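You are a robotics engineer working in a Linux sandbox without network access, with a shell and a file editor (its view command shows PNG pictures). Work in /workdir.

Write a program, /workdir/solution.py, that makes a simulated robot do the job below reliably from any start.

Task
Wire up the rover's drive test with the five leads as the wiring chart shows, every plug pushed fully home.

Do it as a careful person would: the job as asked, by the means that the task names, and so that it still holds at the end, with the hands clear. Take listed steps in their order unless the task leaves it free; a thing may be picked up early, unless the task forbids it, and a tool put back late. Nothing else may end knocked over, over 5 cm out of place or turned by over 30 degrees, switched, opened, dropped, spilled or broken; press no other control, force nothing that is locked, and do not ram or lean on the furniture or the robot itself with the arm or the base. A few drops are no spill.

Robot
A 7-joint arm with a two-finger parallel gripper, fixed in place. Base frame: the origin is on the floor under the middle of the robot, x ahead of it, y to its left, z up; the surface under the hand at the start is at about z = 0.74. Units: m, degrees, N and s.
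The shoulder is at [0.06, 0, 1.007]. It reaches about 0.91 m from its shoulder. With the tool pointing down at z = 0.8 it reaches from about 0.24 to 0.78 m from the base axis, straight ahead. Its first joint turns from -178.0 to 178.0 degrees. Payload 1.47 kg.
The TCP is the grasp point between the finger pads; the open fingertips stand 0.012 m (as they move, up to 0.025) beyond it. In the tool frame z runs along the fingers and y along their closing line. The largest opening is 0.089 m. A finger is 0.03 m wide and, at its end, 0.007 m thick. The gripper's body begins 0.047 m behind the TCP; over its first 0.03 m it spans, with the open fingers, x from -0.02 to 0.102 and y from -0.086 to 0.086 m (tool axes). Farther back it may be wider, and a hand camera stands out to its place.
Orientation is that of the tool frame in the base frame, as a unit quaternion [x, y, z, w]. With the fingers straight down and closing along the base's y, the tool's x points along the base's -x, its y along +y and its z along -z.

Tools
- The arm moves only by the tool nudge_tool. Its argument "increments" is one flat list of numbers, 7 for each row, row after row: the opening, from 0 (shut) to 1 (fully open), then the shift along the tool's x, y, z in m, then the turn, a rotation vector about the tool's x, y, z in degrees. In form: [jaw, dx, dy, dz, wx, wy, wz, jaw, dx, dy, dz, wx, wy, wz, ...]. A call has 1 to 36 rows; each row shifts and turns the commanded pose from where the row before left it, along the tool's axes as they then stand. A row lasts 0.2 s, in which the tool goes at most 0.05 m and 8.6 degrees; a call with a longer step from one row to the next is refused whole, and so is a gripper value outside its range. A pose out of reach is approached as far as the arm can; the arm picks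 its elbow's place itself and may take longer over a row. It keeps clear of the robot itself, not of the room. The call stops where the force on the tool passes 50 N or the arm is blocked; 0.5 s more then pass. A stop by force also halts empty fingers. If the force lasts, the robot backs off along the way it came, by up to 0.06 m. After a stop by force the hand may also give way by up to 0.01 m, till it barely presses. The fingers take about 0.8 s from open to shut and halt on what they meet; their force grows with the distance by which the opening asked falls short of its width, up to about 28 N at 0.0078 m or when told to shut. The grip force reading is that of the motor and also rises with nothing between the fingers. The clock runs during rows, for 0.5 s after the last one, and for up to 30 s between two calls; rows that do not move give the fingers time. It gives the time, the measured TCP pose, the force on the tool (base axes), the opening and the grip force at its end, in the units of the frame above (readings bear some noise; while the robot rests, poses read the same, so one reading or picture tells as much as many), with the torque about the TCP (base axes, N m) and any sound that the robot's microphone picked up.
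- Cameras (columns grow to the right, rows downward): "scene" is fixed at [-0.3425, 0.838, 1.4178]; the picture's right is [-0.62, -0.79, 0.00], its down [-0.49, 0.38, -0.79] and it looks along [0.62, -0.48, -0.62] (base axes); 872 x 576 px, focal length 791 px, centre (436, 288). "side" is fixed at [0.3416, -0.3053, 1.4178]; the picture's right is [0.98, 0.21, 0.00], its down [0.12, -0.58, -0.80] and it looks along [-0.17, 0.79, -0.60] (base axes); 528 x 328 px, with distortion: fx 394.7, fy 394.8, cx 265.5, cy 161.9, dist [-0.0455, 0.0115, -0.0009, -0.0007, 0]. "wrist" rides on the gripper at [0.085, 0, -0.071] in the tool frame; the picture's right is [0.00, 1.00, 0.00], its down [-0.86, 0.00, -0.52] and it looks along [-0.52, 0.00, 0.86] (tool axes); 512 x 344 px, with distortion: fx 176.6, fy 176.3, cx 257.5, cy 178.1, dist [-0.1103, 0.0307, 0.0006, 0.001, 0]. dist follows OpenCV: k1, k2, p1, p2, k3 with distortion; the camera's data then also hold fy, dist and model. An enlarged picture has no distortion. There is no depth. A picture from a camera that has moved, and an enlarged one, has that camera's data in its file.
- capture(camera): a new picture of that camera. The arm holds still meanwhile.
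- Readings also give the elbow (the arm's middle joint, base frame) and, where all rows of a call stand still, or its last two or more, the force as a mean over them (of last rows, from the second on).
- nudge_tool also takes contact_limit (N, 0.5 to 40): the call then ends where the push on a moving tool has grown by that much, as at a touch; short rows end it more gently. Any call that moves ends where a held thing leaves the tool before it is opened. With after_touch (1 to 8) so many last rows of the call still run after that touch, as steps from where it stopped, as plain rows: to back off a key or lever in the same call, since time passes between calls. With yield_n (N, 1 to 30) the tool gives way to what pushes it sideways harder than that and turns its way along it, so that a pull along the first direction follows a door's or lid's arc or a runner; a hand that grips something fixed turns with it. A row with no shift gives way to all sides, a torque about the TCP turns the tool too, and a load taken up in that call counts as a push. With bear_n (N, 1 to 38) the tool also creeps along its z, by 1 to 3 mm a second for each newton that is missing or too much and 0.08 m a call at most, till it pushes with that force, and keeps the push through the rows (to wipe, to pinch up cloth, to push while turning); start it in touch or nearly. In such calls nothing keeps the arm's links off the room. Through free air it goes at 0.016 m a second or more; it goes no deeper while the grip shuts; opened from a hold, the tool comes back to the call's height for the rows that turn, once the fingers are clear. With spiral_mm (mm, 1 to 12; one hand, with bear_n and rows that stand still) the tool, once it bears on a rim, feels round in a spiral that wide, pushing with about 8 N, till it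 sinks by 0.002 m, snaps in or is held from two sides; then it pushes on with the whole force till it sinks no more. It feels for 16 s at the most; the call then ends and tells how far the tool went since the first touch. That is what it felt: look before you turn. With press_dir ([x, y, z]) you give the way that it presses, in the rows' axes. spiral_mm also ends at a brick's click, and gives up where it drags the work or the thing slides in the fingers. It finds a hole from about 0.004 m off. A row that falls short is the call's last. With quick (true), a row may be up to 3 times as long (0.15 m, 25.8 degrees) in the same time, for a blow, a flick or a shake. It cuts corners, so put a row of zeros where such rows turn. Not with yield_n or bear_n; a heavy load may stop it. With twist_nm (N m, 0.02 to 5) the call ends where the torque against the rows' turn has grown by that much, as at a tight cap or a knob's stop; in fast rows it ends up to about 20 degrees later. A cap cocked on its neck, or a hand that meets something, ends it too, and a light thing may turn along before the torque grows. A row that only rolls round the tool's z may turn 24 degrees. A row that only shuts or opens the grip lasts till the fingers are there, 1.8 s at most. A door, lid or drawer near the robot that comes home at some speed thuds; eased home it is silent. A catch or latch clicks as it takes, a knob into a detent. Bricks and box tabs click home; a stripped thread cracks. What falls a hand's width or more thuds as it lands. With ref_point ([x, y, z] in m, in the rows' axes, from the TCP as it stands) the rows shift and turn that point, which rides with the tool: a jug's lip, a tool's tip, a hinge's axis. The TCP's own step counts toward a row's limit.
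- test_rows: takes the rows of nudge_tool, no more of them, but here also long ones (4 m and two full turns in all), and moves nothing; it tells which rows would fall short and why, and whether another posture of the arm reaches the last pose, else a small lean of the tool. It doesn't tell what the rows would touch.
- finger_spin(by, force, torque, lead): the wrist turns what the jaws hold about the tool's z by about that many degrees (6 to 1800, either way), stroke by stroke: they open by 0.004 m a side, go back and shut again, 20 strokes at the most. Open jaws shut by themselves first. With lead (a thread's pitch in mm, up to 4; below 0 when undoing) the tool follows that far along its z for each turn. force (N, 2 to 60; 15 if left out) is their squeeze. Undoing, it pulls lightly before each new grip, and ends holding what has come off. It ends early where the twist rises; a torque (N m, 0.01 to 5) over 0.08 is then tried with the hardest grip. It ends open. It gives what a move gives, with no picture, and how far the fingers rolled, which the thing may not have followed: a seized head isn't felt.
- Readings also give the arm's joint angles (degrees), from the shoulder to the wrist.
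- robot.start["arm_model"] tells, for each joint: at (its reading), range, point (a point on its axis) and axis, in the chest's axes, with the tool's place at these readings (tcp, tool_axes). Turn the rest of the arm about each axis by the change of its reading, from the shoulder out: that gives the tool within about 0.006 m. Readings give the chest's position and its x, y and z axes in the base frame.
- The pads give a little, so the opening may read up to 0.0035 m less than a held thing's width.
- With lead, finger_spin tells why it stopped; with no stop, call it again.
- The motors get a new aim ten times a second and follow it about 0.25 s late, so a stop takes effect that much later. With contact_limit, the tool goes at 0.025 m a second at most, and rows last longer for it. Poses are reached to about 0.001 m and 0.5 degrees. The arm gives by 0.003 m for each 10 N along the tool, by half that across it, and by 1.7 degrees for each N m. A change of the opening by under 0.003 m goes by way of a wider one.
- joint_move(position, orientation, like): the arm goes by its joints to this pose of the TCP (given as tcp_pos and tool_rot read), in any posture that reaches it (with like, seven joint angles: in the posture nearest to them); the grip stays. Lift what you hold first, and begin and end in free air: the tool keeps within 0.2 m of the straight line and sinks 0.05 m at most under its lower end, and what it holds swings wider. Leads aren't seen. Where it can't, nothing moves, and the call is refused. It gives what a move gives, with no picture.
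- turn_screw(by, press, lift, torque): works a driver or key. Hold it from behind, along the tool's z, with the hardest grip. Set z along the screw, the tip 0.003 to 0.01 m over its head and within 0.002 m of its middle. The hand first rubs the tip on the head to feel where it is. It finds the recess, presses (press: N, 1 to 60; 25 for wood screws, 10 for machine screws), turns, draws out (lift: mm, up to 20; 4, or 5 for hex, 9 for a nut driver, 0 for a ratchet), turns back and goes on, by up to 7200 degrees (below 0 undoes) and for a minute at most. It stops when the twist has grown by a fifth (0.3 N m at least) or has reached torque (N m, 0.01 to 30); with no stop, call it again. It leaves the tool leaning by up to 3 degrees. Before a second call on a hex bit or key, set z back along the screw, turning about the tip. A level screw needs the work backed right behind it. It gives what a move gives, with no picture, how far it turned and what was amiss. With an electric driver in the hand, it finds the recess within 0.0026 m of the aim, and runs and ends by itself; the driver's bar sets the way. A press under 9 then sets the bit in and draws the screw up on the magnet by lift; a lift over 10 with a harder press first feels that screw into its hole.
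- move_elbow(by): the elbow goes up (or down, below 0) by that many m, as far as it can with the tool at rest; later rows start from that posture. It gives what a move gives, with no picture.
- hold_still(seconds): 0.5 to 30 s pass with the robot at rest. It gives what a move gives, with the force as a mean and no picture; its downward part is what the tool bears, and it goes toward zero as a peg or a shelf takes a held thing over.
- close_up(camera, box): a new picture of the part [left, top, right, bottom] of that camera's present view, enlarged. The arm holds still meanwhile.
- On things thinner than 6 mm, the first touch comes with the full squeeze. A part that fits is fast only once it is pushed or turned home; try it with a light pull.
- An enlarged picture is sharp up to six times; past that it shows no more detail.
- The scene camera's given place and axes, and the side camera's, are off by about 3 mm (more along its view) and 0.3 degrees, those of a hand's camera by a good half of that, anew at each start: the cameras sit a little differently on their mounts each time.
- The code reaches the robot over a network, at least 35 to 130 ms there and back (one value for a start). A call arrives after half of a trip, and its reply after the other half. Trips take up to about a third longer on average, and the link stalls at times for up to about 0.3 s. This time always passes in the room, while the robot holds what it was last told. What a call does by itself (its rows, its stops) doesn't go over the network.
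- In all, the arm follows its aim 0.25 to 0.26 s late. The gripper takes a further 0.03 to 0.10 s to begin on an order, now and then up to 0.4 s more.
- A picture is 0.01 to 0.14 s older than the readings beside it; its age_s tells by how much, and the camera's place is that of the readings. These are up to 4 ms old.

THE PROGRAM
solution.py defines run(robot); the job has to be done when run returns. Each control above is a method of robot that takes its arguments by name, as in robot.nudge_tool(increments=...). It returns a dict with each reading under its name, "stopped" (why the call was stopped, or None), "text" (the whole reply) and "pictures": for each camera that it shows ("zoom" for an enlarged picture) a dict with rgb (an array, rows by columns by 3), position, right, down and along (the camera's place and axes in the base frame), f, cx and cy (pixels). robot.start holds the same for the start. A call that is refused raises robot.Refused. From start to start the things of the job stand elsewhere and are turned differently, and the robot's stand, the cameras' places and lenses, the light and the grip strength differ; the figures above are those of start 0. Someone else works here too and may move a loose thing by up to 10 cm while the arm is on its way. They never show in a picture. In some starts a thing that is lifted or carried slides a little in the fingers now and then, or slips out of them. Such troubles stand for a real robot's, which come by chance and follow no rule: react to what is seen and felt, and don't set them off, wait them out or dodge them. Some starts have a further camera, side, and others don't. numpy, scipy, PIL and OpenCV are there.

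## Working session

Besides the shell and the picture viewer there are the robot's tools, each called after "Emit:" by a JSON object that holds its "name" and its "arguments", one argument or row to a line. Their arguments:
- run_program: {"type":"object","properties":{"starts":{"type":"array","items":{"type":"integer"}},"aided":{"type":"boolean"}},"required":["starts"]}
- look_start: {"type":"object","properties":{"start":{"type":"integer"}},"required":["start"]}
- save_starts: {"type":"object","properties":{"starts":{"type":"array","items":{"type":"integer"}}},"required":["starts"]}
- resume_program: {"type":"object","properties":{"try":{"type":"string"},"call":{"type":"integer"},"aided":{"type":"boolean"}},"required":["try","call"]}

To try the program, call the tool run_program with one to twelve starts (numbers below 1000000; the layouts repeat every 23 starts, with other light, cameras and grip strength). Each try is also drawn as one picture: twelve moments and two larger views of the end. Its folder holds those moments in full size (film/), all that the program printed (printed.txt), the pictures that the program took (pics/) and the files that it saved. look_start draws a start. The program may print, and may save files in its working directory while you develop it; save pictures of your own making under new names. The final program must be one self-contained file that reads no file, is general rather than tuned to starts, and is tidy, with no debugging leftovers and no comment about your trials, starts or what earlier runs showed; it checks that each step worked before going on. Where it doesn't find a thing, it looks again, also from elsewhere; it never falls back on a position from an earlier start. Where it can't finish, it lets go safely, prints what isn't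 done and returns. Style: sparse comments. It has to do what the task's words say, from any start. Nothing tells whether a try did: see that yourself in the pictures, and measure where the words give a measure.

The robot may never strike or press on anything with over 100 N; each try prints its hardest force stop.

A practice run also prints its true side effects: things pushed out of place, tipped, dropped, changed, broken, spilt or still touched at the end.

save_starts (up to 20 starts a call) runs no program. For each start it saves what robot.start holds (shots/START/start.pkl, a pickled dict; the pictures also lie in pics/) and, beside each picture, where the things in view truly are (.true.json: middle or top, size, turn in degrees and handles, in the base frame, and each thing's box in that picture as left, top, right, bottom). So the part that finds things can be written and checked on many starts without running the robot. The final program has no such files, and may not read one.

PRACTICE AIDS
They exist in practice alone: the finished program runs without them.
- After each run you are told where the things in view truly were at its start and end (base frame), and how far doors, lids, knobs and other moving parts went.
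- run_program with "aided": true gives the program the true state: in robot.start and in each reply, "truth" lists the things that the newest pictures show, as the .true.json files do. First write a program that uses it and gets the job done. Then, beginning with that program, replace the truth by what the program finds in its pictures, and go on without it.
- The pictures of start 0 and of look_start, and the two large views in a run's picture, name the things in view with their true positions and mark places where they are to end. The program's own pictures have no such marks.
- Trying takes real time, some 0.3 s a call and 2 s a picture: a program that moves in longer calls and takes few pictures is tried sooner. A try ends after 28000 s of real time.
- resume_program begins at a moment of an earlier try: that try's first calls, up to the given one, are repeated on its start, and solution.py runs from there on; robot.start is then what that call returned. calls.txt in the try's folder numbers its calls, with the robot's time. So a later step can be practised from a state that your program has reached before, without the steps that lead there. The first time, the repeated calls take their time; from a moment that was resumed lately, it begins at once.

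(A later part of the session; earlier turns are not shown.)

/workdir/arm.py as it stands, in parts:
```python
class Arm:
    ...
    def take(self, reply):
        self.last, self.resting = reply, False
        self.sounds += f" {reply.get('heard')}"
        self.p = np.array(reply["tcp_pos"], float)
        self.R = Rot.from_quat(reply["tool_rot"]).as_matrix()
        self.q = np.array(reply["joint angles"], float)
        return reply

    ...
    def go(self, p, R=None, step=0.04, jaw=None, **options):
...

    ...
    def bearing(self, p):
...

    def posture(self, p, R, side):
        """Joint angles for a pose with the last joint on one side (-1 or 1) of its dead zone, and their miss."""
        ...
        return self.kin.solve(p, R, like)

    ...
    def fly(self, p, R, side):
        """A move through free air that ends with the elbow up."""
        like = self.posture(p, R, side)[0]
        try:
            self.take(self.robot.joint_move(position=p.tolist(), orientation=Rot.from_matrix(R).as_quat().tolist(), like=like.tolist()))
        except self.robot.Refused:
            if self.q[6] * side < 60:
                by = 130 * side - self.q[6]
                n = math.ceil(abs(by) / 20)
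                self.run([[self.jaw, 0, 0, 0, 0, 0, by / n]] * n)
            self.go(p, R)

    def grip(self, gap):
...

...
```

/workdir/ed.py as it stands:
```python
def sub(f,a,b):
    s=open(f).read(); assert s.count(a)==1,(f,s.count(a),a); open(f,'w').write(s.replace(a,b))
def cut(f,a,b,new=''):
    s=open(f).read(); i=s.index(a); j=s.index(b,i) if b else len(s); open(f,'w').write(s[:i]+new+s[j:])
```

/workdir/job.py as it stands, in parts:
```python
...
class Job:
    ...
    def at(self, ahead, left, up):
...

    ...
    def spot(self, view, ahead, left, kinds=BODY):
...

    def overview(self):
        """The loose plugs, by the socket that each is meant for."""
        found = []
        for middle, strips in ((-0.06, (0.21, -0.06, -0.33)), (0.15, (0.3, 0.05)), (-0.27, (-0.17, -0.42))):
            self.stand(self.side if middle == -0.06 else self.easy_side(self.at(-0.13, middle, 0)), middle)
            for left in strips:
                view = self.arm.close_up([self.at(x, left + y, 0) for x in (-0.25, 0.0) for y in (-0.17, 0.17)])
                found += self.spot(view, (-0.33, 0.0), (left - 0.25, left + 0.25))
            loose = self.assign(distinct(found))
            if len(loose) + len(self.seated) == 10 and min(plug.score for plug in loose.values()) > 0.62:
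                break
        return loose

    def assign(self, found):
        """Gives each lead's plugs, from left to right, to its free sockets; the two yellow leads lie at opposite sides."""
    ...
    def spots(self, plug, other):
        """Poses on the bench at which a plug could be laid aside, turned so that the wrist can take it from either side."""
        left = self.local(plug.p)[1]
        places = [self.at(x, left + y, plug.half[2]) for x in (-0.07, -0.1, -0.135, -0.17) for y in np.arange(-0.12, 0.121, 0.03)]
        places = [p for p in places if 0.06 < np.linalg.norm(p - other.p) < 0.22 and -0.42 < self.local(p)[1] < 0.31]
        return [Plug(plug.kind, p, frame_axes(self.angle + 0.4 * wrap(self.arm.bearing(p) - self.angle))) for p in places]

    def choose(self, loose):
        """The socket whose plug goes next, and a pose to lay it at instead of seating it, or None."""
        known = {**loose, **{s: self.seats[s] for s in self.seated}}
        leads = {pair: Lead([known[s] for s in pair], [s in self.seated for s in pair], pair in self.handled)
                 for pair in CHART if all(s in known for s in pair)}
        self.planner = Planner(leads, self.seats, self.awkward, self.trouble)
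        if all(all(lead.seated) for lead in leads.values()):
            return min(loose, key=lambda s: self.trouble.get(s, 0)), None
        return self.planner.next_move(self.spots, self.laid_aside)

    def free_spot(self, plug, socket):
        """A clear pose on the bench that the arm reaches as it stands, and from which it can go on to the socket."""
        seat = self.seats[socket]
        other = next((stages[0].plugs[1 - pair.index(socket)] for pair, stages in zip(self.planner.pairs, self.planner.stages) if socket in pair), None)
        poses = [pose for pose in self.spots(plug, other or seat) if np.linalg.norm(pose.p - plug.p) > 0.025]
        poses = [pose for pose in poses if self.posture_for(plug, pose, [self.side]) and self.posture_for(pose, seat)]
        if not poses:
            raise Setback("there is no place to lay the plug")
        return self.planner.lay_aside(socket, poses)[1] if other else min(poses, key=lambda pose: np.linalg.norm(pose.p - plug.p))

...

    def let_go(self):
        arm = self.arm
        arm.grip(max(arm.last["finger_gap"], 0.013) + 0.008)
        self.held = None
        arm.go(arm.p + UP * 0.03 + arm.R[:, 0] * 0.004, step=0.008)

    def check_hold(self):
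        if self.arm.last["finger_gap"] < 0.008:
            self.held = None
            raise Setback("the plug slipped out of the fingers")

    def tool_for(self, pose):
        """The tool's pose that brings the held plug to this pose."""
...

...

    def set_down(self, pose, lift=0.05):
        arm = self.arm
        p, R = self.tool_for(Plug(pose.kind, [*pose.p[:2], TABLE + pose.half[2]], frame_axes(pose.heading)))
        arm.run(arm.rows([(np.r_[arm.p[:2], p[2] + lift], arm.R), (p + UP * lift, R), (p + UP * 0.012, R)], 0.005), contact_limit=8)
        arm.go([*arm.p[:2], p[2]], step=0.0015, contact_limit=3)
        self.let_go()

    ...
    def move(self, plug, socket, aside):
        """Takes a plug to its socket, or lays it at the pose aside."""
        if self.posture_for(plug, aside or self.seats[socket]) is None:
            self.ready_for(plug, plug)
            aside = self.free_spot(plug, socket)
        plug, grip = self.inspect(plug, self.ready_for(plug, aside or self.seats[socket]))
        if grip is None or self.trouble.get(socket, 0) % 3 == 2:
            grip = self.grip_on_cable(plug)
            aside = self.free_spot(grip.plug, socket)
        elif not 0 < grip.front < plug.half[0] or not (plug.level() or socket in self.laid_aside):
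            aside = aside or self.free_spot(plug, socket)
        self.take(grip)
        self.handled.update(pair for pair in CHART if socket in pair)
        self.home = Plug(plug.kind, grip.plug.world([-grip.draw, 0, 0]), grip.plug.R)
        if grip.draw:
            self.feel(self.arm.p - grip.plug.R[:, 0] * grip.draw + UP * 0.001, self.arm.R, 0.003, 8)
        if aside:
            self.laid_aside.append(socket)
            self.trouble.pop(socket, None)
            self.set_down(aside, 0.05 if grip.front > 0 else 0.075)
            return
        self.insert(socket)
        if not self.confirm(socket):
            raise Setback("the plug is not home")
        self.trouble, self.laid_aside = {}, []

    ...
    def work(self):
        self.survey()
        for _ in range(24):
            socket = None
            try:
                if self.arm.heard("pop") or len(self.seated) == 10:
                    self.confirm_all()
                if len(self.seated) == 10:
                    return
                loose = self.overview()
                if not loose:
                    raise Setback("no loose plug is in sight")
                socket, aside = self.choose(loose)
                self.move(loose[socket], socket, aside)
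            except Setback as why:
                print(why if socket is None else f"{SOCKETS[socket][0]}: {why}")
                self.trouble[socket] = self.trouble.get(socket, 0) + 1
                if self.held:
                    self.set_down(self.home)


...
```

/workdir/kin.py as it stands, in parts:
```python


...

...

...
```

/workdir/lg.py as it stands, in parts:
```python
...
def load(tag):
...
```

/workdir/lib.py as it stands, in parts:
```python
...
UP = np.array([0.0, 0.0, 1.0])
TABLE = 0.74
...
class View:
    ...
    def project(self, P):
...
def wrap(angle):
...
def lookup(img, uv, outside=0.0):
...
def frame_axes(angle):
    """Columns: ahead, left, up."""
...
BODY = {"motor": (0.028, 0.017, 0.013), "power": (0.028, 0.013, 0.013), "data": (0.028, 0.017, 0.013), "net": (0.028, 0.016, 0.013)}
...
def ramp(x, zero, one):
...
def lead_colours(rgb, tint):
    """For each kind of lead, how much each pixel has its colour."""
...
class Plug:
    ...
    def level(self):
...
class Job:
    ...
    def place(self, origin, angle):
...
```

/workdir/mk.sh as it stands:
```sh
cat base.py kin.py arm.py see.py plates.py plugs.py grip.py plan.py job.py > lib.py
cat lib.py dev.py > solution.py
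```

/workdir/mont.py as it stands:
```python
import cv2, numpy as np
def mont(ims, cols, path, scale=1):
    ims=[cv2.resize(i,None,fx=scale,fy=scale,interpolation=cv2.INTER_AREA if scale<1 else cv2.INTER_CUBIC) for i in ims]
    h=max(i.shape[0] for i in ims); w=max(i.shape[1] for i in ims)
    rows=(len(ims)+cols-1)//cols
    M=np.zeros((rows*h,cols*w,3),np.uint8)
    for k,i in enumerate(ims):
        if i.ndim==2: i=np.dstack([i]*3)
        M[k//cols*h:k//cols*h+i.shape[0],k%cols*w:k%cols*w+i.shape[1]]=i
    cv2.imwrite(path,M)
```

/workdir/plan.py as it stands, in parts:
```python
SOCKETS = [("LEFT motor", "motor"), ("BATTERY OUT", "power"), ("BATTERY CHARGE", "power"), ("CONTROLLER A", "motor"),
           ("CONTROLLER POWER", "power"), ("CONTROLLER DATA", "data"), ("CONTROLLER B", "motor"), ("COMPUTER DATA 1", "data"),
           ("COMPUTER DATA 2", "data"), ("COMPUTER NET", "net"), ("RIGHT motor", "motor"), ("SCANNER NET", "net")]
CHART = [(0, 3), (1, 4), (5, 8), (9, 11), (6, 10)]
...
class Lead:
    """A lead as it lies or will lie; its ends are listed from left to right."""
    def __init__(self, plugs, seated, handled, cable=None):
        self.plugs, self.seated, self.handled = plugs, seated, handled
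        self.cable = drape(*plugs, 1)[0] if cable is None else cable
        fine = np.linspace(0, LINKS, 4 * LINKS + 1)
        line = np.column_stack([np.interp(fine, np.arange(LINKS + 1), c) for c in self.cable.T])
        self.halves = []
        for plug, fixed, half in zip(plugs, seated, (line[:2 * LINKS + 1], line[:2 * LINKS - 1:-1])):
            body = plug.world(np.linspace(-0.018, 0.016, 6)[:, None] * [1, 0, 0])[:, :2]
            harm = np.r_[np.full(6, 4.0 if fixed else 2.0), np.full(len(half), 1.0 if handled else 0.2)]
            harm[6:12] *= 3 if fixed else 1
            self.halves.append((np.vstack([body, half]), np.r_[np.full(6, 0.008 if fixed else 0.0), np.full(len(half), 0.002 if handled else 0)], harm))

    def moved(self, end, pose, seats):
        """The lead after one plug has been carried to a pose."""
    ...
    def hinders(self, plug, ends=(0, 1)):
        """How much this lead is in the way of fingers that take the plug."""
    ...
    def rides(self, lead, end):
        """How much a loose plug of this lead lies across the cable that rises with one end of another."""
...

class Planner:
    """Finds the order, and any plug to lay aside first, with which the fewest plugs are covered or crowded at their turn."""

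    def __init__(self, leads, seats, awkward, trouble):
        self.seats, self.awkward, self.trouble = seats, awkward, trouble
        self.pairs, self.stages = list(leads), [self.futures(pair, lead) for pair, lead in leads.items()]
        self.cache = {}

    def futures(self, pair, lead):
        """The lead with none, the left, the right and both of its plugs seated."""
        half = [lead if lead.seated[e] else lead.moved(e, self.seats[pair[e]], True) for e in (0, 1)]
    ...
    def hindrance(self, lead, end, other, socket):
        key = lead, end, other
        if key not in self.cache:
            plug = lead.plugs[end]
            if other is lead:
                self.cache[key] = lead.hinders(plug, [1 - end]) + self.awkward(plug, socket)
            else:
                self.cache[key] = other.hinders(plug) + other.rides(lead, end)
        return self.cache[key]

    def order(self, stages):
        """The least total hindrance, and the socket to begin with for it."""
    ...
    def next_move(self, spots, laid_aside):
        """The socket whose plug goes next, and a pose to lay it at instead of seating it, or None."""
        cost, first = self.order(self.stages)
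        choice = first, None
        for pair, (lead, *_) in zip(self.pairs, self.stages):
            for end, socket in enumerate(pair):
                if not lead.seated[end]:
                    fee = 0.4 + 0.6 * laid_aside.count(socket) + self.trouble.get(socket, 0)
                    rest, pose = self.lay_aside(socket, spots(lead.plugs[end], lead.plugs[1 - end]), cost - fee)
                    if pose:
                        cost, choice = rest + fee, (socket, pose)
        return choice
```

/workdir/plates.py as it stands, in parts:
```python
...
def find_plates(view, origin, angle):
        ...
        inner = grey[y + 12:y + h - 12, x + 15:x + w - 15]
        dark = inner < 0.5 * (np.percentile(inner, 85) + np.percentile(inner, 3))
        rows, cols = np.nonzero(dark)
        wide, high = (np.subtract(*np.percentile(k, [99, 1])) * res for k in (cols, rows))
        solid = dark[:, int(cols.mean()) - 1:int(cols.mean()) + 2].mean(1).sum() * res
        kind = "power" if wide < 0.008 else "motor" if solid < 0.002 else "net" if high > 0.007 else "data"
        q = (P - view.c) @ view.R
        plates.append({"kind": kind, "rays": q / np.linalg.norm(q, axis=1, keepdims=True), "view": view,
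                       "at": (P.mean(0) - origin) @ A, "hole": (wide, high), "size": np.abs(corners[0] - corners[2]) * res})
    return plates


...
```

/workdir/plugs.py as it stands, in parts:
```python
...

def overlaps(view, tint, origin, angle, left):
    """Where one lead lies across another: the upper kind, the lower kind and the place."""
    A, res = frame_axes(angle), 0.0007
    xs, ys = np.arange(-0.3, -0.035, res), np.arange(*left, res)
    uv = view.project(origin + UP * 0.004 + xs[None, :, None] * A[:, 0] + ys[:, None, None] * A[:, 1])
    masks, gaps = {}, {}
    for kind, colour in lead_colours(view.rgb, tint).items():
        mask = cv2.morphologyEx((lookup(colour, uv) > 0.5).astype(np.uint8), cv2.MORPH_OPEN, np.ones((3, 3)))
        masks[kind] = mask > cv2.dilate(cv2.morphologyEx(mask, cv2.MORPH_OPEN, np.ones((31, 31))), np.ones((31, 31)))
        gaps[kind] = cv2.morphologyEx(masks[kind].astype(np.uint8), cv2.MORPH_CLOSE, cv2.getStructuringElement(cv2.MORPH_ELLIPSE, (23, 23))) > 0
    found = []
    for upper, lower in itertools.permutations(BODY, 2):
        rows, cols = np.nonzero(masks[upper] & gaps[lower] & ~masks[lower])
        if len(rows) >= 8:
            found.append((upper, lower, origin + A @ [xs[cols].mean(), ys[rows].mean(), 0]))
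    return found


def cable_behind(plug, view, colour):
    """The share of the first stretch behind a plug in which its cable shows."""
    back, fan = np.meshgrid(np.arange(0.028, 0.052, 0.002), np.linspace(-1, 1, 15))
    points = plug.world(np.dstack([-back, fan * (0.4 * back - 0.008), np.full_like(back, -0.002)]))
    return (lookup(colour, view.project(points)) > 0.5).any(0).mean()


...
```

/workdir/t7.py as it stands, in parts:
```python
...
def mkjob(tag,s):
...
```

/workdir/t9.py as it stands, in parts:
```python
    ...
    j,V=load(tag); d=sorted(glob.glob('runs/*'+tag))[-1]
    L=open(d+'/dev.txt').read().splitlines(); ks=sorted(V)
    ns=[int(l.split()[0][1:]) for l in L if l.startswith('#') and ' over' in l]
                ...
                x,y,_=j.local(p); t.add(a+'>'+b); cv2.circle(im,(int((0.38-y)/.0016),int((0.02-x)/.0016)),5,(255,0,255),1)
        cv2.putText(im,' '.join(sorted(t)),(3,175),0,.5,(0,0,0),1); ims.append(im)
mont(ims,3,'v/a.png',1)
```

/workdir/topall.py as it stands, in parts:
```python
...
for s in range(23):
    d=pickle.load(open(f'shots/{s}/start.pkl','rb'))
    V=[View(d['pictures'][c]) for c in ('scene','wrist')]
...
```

View /workdir/v/a.png

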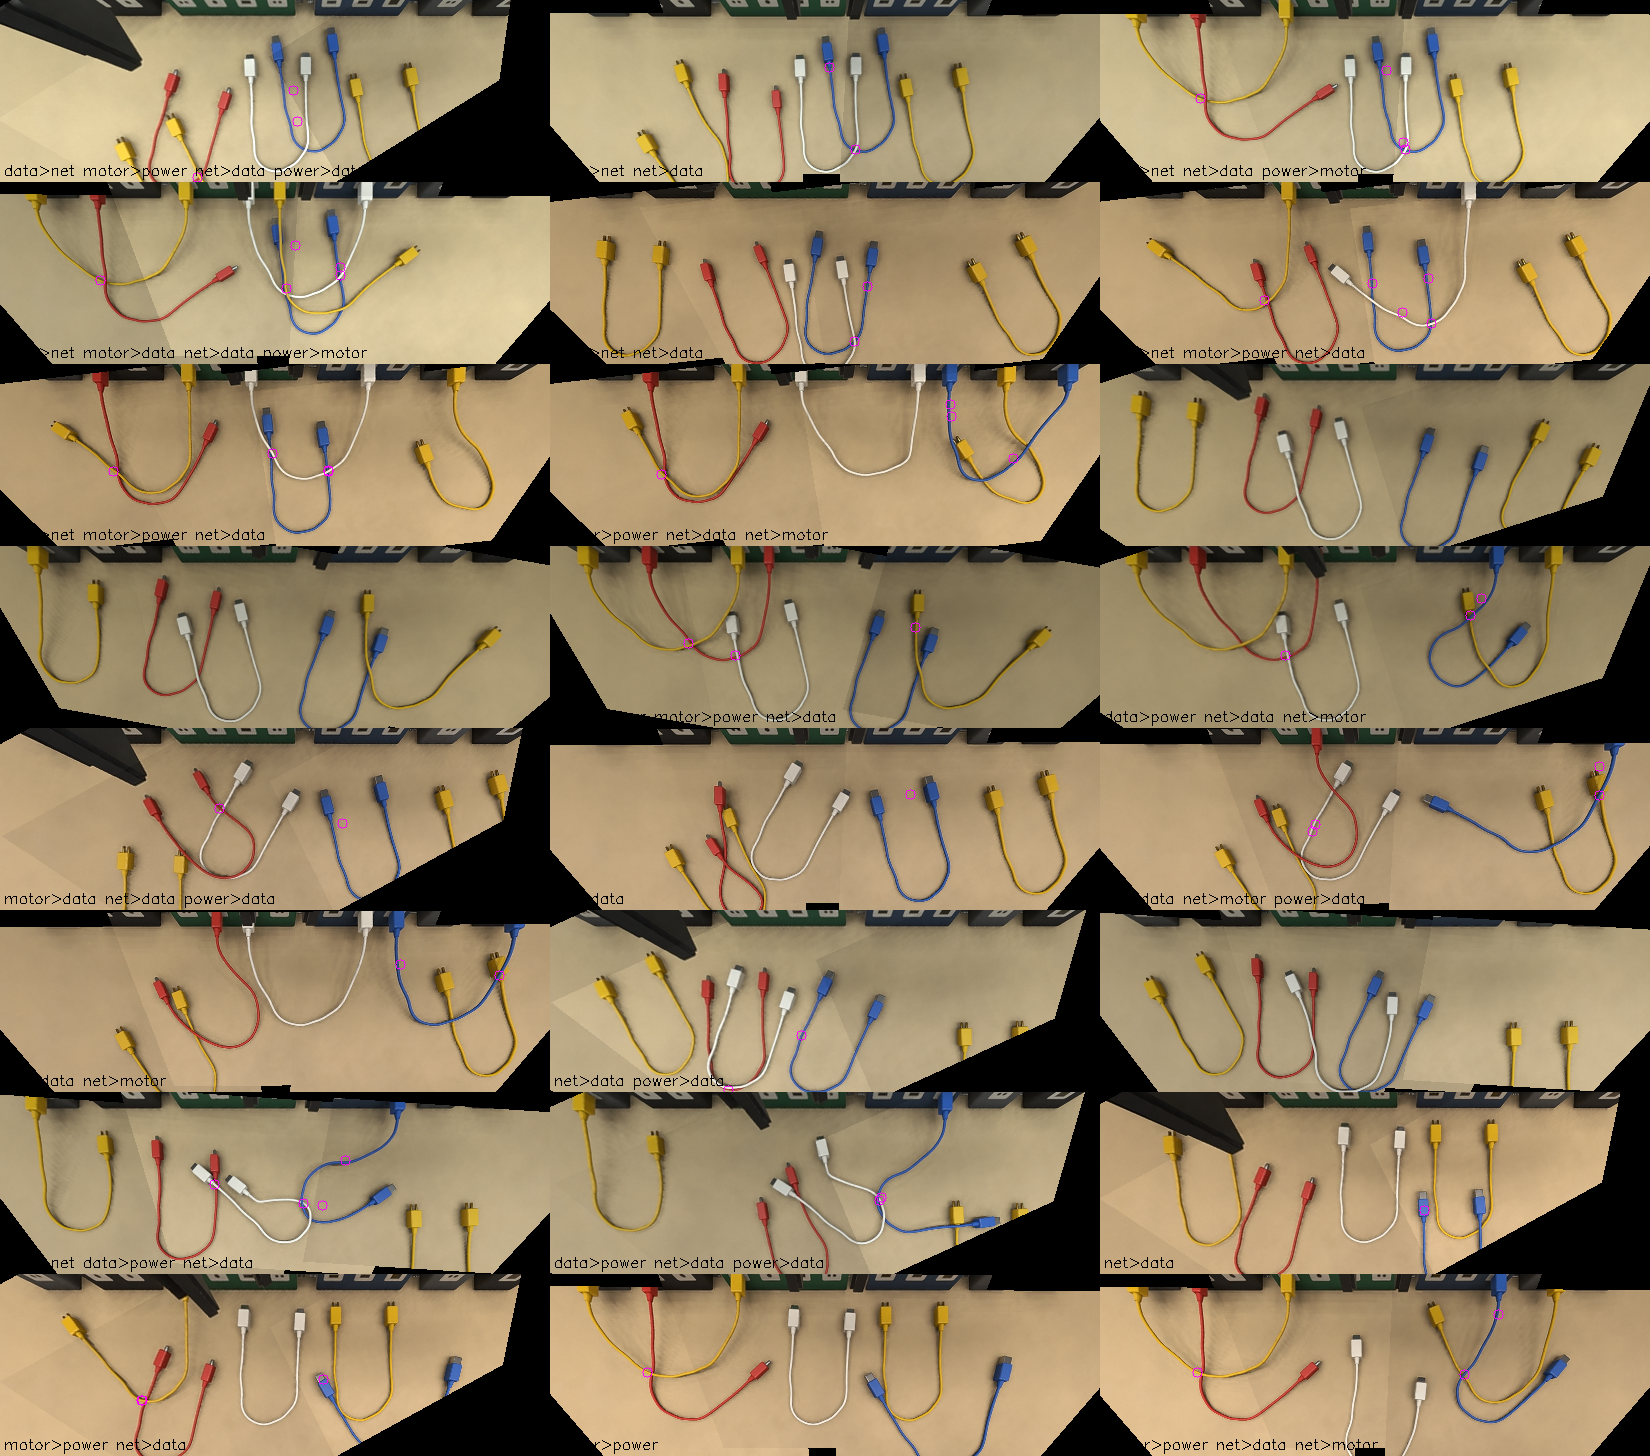

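```bash
cd /workdir && cat > t10.py <<'E'
from lg import *
ims=[]
for tag,i,w in (('013_start0',5,0),('013_start0',0,1),('014_start4',2,1),('014_start2',0,1),('013_start1',2,1),('014_start3',0,1)):
    j,V=load(tag); d=sorted(glob.glob('runs/*'+tag))[-1]
    L=open(d+'/dev.txt').read().splitlines(); ks=sorted(V)
    n=[int(l.split()[0][1:]) for l in L if l.startswith('#') and ' over' in l][i]
    k=ks.index(n); k=max(i for i in range(k+1) if ks[i-2]==ks[i]-2); v=V[ks[k-2+w]]
    c=lead_colours(v.rgb,j.tint)
    m=np.zeros_like(v.rgb)
    for kind,col in zip(BODY,((255,255,0),(255,0,0),(255,255,255),(0,80,255))): m[c[kind]>.5]=col
    ims+=[v.rgb[::-1,::-1,::-1].copy(),m[::-1,::-1,::-1].copy()]
mont(ims,4,'v/a.png',.9)
E
python3 t10.py
```

```text
(no output)
```

View /workdir/v/a.png

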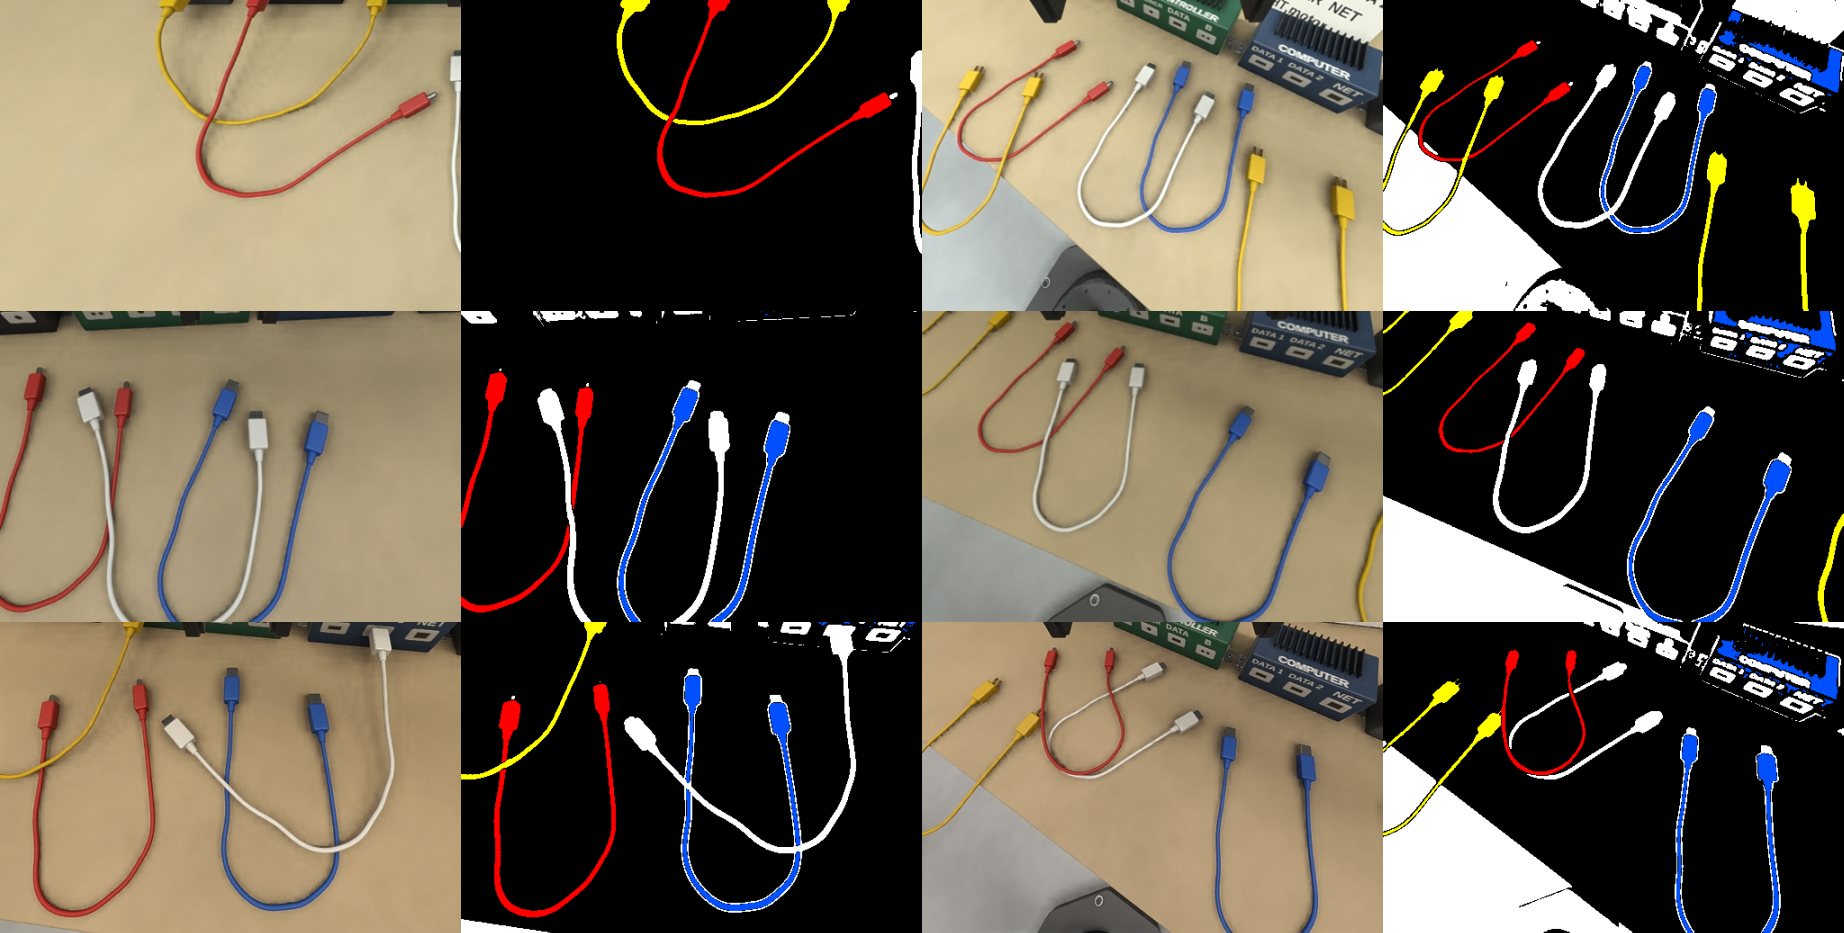

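```bash
cd /workdir && python3 - <<'E'
from ed import *
cut('plugs.py','def overlaps(','def cable_behind(','''def overlaps(view, tint, origin, angle, left):
    """Where one lead lies across another and so parts it in the picture: the upper kind, the lower kind and the place."""
    A, res = frame_axes(angle), 0.0007
    xs, ys = np.arange(-0.3, -0.035, res), np.arange(*left, res)
    uv = view.project(origin + UP * 0.004 + xs[None, :, None] * A[:, 0] + ys[:, None, None] * A[:, 1])
    colours = lead_colours(view.rgb, tint)
    colours["data"] = cv2.morphologyEx(colours["data"] * (1 - colours["net"]), cv2.MORPH_OPEN, np.ones((3, 3)))
    pieces, found = {}, []
    for kind, colour in colours.items():
        count, labels, stats, _ = cv2.connectedComponentsWithStats((lookup(colour, uv) > 0.4).astype(np.uint8))
        pieces[kind] = [labels == i for i in range(1, count) if 0.00022 < stats[i, cv2.CC_STAT_AREA] * res ** 2 < 0.004]
    for lower in BODY:
        between = sum(cv2.distanceTransform((~piece).astype(np.uint8), cv2.DIST_L2, 3) * res < 0.011 for piece in pieces[lower]) > 1
        for upper in BODY:
            rows, cols = np.nonzero(between & (sum(pieces[upper], np.zeros(uv.shape[:2])) > 0))
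            if upper != lower and len(rows) >= 20:
                found.append((upper, lower, origin + A @ [np.median(xs[cols]), np.median(ys[rows]), 0]))
    return found


''')
E
sed -i 's/(3,175),0,.5/(3,170),0,.5/; s/ims.append(im)$/ims.append(cv2.copyMakeBorder(im,0,0,0,0,0)); print(tag,n,sorted(t))/' t9.py; sh mk.sh; time python3 t9.py 013_start0 013_start1 014_start2 014_start3 014_start4 014_start9
```

```text
013_start0 34 ['data>net', 'motor>data', 'motor>power']
013_start0 102 ['data>net']
013_start0 207 ['data>net', 'power>motor']
013_start0 318 ['motor>data', 'net>data', 'power>motor']
013_start1 34 ['data>net']
013_start1 108 ['data>net', 'motor>power']
013_start1 222 ['data>net', 'motor>power']
013_start1 321 ['motor>power', 'net>motor']
014_start2 34 ['data>power']
014_start2 102 ['data>power', 'motor>net']
014_start2 218 ['data>power', 'motor>net', 'motor>power']
014_start2 323 ['data>power', 'motor>net', 'motor>power', 'net>motor']
014_start3 34 ['power>data']
014_start3 89 []
014_start3 218 ['data>motor', 'motor>data', 'net>motor', 'power>data', 'power>motor']
014_start3 361 ['net>motor', 'power>motor']
014_start4 44 []
014_start4 102 ['data>power']
014_start4 215 ['data>net', 'data>power', 'net>data']
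014_start4 308 ['data>net', 'data>power', 'net>data', 'power>data']
014_start9 39 ['net>motor']
014_start9 102 ['motor>power']
014_start9 210 ['motor>power']
014_start9 329 ['motor>power', 'net>motor']
real	0m16.161s
user	0m13.727s
sys	0m1.278s
```

```bash
cd /workdir && python3 - <<'E'
from ed import *
# planner: layering and sparing use of parking
sub('plan.py','''        self.plugs, self.seated, self.handled = plugs, seated, handled
''','''        self.plugs, self.seated, self.handled = plugs, seated, handled
        self.foreseen, self.over = cable is not None, []
''')
sub('plan.py','''        self.halves = []
''','''        self.line, self.halves = line, []
''')
sub('plan.py','''

class Planner:''','''
    def hooks(self, lead):
        """The risk that this lead, lying on top with a loose end, is dragged along with the other."""
        if all(self.seated):
            return 0.0
        if not self.foreseen:
            return 0.4 * (lead.plugs[0].kind in self.over)
        return 0.4 * ramp(np.linalg.norm(self.line[:, None] - lead.line, axis=2).min(), 0.01, 0.003)


class Planner:''')
sub('plan.py','''other.hinders(plug) + other.rides(lead, end)''','''other.hinders(plug) + other.rides(lead, end) + other.hooks(lead)''')
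sub('plan.py','''fee = 0.4 + 0.6 * laid_aside.count(socket) + self.trouble.get(socket, 0)''','''fee = 0.7 + 0.3 * len(laid_aside) + 0.6 * laid_aside.count(socket) + self.trouble.get(socket, 0)''')
sub('job.py','''        found = []
        for middle''','''        found, self.overlaps = [], []
        for middle''')
sub('job.py','''                found += self.spot(view, (-0.33, 0.0), (left - 0.25, left + 0.25))
''','''                found += self.spot(view, (-0.33, 0.0), (left - 0.25, left + 0.25))
                self.overlaps += overlaps(view, self.tint, self.origin, self.angle, (left - 0.25, left + 0.25))
''')
sub('job.py','''        self.planner = Planner(''','''        for lead in leads.values():
            lead.over = [lower for upper, lower, p in self.overlaps
                         if upper == lead.plugs[0].kind and np.linalg.norm(lead.line - p[:2], axis=1).min() < 0.04]
        self.planner = Planner(''')
sub('job.py','''        return [Plug(plug.kind, p, frame_axes(self.angle + 0.4 * wrap(self.arm.bearing(p) - self.angle))) for p in places]''',
'''        poses = [Plug(plug.kind, p, frame_axes(self.angle + 0.4 * wrap(self.arm.bearing(p) - self.angle))) for p in places]
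        return [pose for pose in poses if np.linalg.norm(pose.p - plug.p) > 0.025 or abs(wrap(pose.heading - plug.heading)) > 0.5]''')
sub('job.py','''        poses = [pose for pose in self.spots(plug, other or seat) if np.linalg.norm(pose.p - plug.p) > 0.025]
        poses = [pose for pose in poses if self''','''        poses = [pose for pose in self.spots(plug, other or seat) if self''')
sub('job.py','for _ in range(24):','for _ in range(36):')
# release
cut('job.py','    def let_go(self):','    def check_hold','''    def let_go(self):
        """Opens a little, and wide only over the neighbours: a plug that its cable turns can wedge in a narrow gap."""
        arm = self.arm
        arm.grip(max(arm.last["finger_gap"], 0.013) + 0.008)
        self.held = None
        arm.go(arm.p + UP * 0.016 + arm.R[:, 0] * 0.002, step=0.006)
        arm.grip(0.05)
        arm.go(arm.p + UP * 0.016, step=0.008)

''')
sub('job.py','''        arm.go([*arm.p[:2], p[2]], step=0.0015, contact_limit=3)
''','''        for limit in (3, 6):
            if arm.p[2] > p[2] + 0.003:
                arm.go([*arm.p[:2], p[2]], step=0.0015, contact_limit=limit)
''')
cut('arm.py','        like = self.posture(p, R, side)[0]\n        try:','            if self.q[6] * side','''        goal = dict(position=p.tolist(), orientation=Rot.from_matrix(R).as_quat().tolist(), like=self.posture(p, R, side)[0].tolist())
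        try:
            if self.take(self.robot.joint_move(**goal))["stopped"]:
                self.take(self.robot.joint_move(**goal))
        except self.robot.Refused:
''')
sub('plates.py',''',
                       "at": (P.mean(0) - origin) @ A, "hole": (wide, high), "size": np.abs(corners[0] - corners[2]) * res})''',''', "at": (P.mean(0) - origin) @ A})''')
E
cat > t2.py <<'E'
from t7 import *
import time
LEFTS=np.array([293,202,154,72,26,-20,-66,-146,-192,-238,-322,-412])*.001
j,_=mkjob('014_start3',3)
for s,(o,P) in enumerate(pickle.load(open('lay.pkl','rb'))):
    j.arm=Arm(types.SimpleNamespace(start=pickle.load(open(f'shots/{s}/start.pkl','rb'))))
    j.place(o,math.radians(45)); j.seated=set()
    j.seats=[Plug(k,j.at(-.014,l,.032),j.A) for (_,k),l in zip(SOCKETS,LEFTS)]
    loose=j.assign([Plug(*p) for p in P])
    if len(loose)<10: print(s,'missing'); continue
    leads={p:Lead([loose[x] for x in p],[False,False],False) for p in CHART}
    t=time.time(); log=[]; la=[]
    c0=Planner(leads,j.seats,j.awkward,{}); c0=c0.order(c0.stages)[0]
    while not all(all(l.seated) for l in leads.values()) and len(log)<16:
        sock,pose=Planner(leads,j.seats,j.awkward,{}).next_move(j.spots,la)
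        la=la+[sock] if pose else []
        pair=[p for p in CHART if sock in p][0]; end=pair.index(sock)
        h=sum(l.hinders(leads[pair].plugs[end],[0,1] if p!=pair else [1-end]) for p,l in leads.items())
        k=sum(l.hooks(leads[pair]) for p,l in leads.items() if p!=pair)
        log.append(f"{sock}{'' if pose is None else 'P'}"+(f"({h:.1f})" if h>.25 else '')+('h' if k>.1 else ''))
        leads[pair]=leads[pair].moved(end,pose or j.seats[sock],pose is None)
    print(s,'%.2f'%c0,' '.join(log),'%.1fs'%(time.time()-t),flush=True)
E
sh mk.sh; timeout 560 python3 t2.py
```

```text
0 0.62 4 1 0 5 6 8h 10 11 9 3 0.9s
1 0.69 10 11 5 8 4 3 1h 0 6h 9 6.8s
2 1.33 4P 11 9 8 5 4 0 3 6 1 10 8.2s
3 0.86 11 9 8 5 3P 0 4 3 1 6 10 11.0s
4 1.48 3P 4 1 0 9 10 11 6 8 5 3 7.7s
5 2.24 6P 0 1 10 9 5 11 8 6 3h 4 21.2s
6 1.70 6P 0 4 3 11P 1 10 11 5 9h 8 6 21.8s
7 0.56 0 3 5 11 9 8 4 6 1 10 0.9s
8 0.63 0 8 4 3 1 10 5 6 11 9 1.4s
9 2.51 11P 10 8P 6 9 11 8 5 4 3 1h 0 17.7s
10 1.25 6P 3 0 1 4 5 10 11 9h 8 6 7.0s
11 1.32 8P 0 11 5 3 9 8 1 4 6 10 8.0s
12 1.55 6P 0 3 10 6 11(0.3) 9 8 5 1 4 8.2s
13 2.73 6P 0 5P 3 1 4 10 9h 5 11 8 6 19.8s
14 1.04 10 6 9 11 8 3P 0 5 4 3 1 18.7s
15 0.91 0 4 3 1 11 6h 9h 10 8 5 20.0s
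16 2.28 3P 11 9 0 4 1 3 5 8 6 10 5.9s
17 1.62 3P 0 4 3 1 5 10 11 9h 8 6(0.6) 22.5s
18 1.27 10 4 3 6 11 1h 0 9(1.0) 8 5 17.0s
19 2.92 6P 0 11P 4 3 1 10 11 9h 8 5 6 21.5s
20 1.34 6P 0 3 4 1 9 5 8 11 10(0.6) 6 7.5s
21 0.56 0 4 10 11 3 1 5 9h 8 6 0.9s
22 3.75 8P 5 0 3 11 6h 9h 10 8 1(0.5) 4(0.4) 29.3s
```

```bash
cd /workdir && python3 - <<'E'
from ed import *
sub('job.py','''    def set_down(self, pose, lift=0.05):
        arm = self.arm
        p, R = self.tool_for(Plug(pose.kind, [*pose.p[:2], TABLE + pose.half[2]], frame_axes(pose.heading)))
''','''    def set_down(self, pose, lift=0.05, tip_over=False):
        arm = self.arm
        axes = Rot.from_euler("xz", [0.62 * tip_over, pose.heading]).as_matrix()
        p, R = self.tool_for(Plug(pose.kind, [*pose.p[:2], TABLE + pose.half[2] + 0.011 * tip_over], axes))
''')
sub('job.py','''        elif not 0 < grip.front < plug.half[0] or not (plug.level() or socket in self.laid_aside):''',
'''        elif not 0 < grip.front < plug.half[0] or abs(plug.roll) >= 55 or not (plug.level() or socket in self.laid_aside):''')
sub('job.py','''self.set_down(aside, 0.05 if grip.front > 0 else 0.075)''','''self.set_down(aside, 0.05 if grip.front > 0 else 0.075, abs(grip.plug.roll) >= 55)''')
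E
sh mk.sh; python3 -c "import solution"
```

```text
(no output)
```

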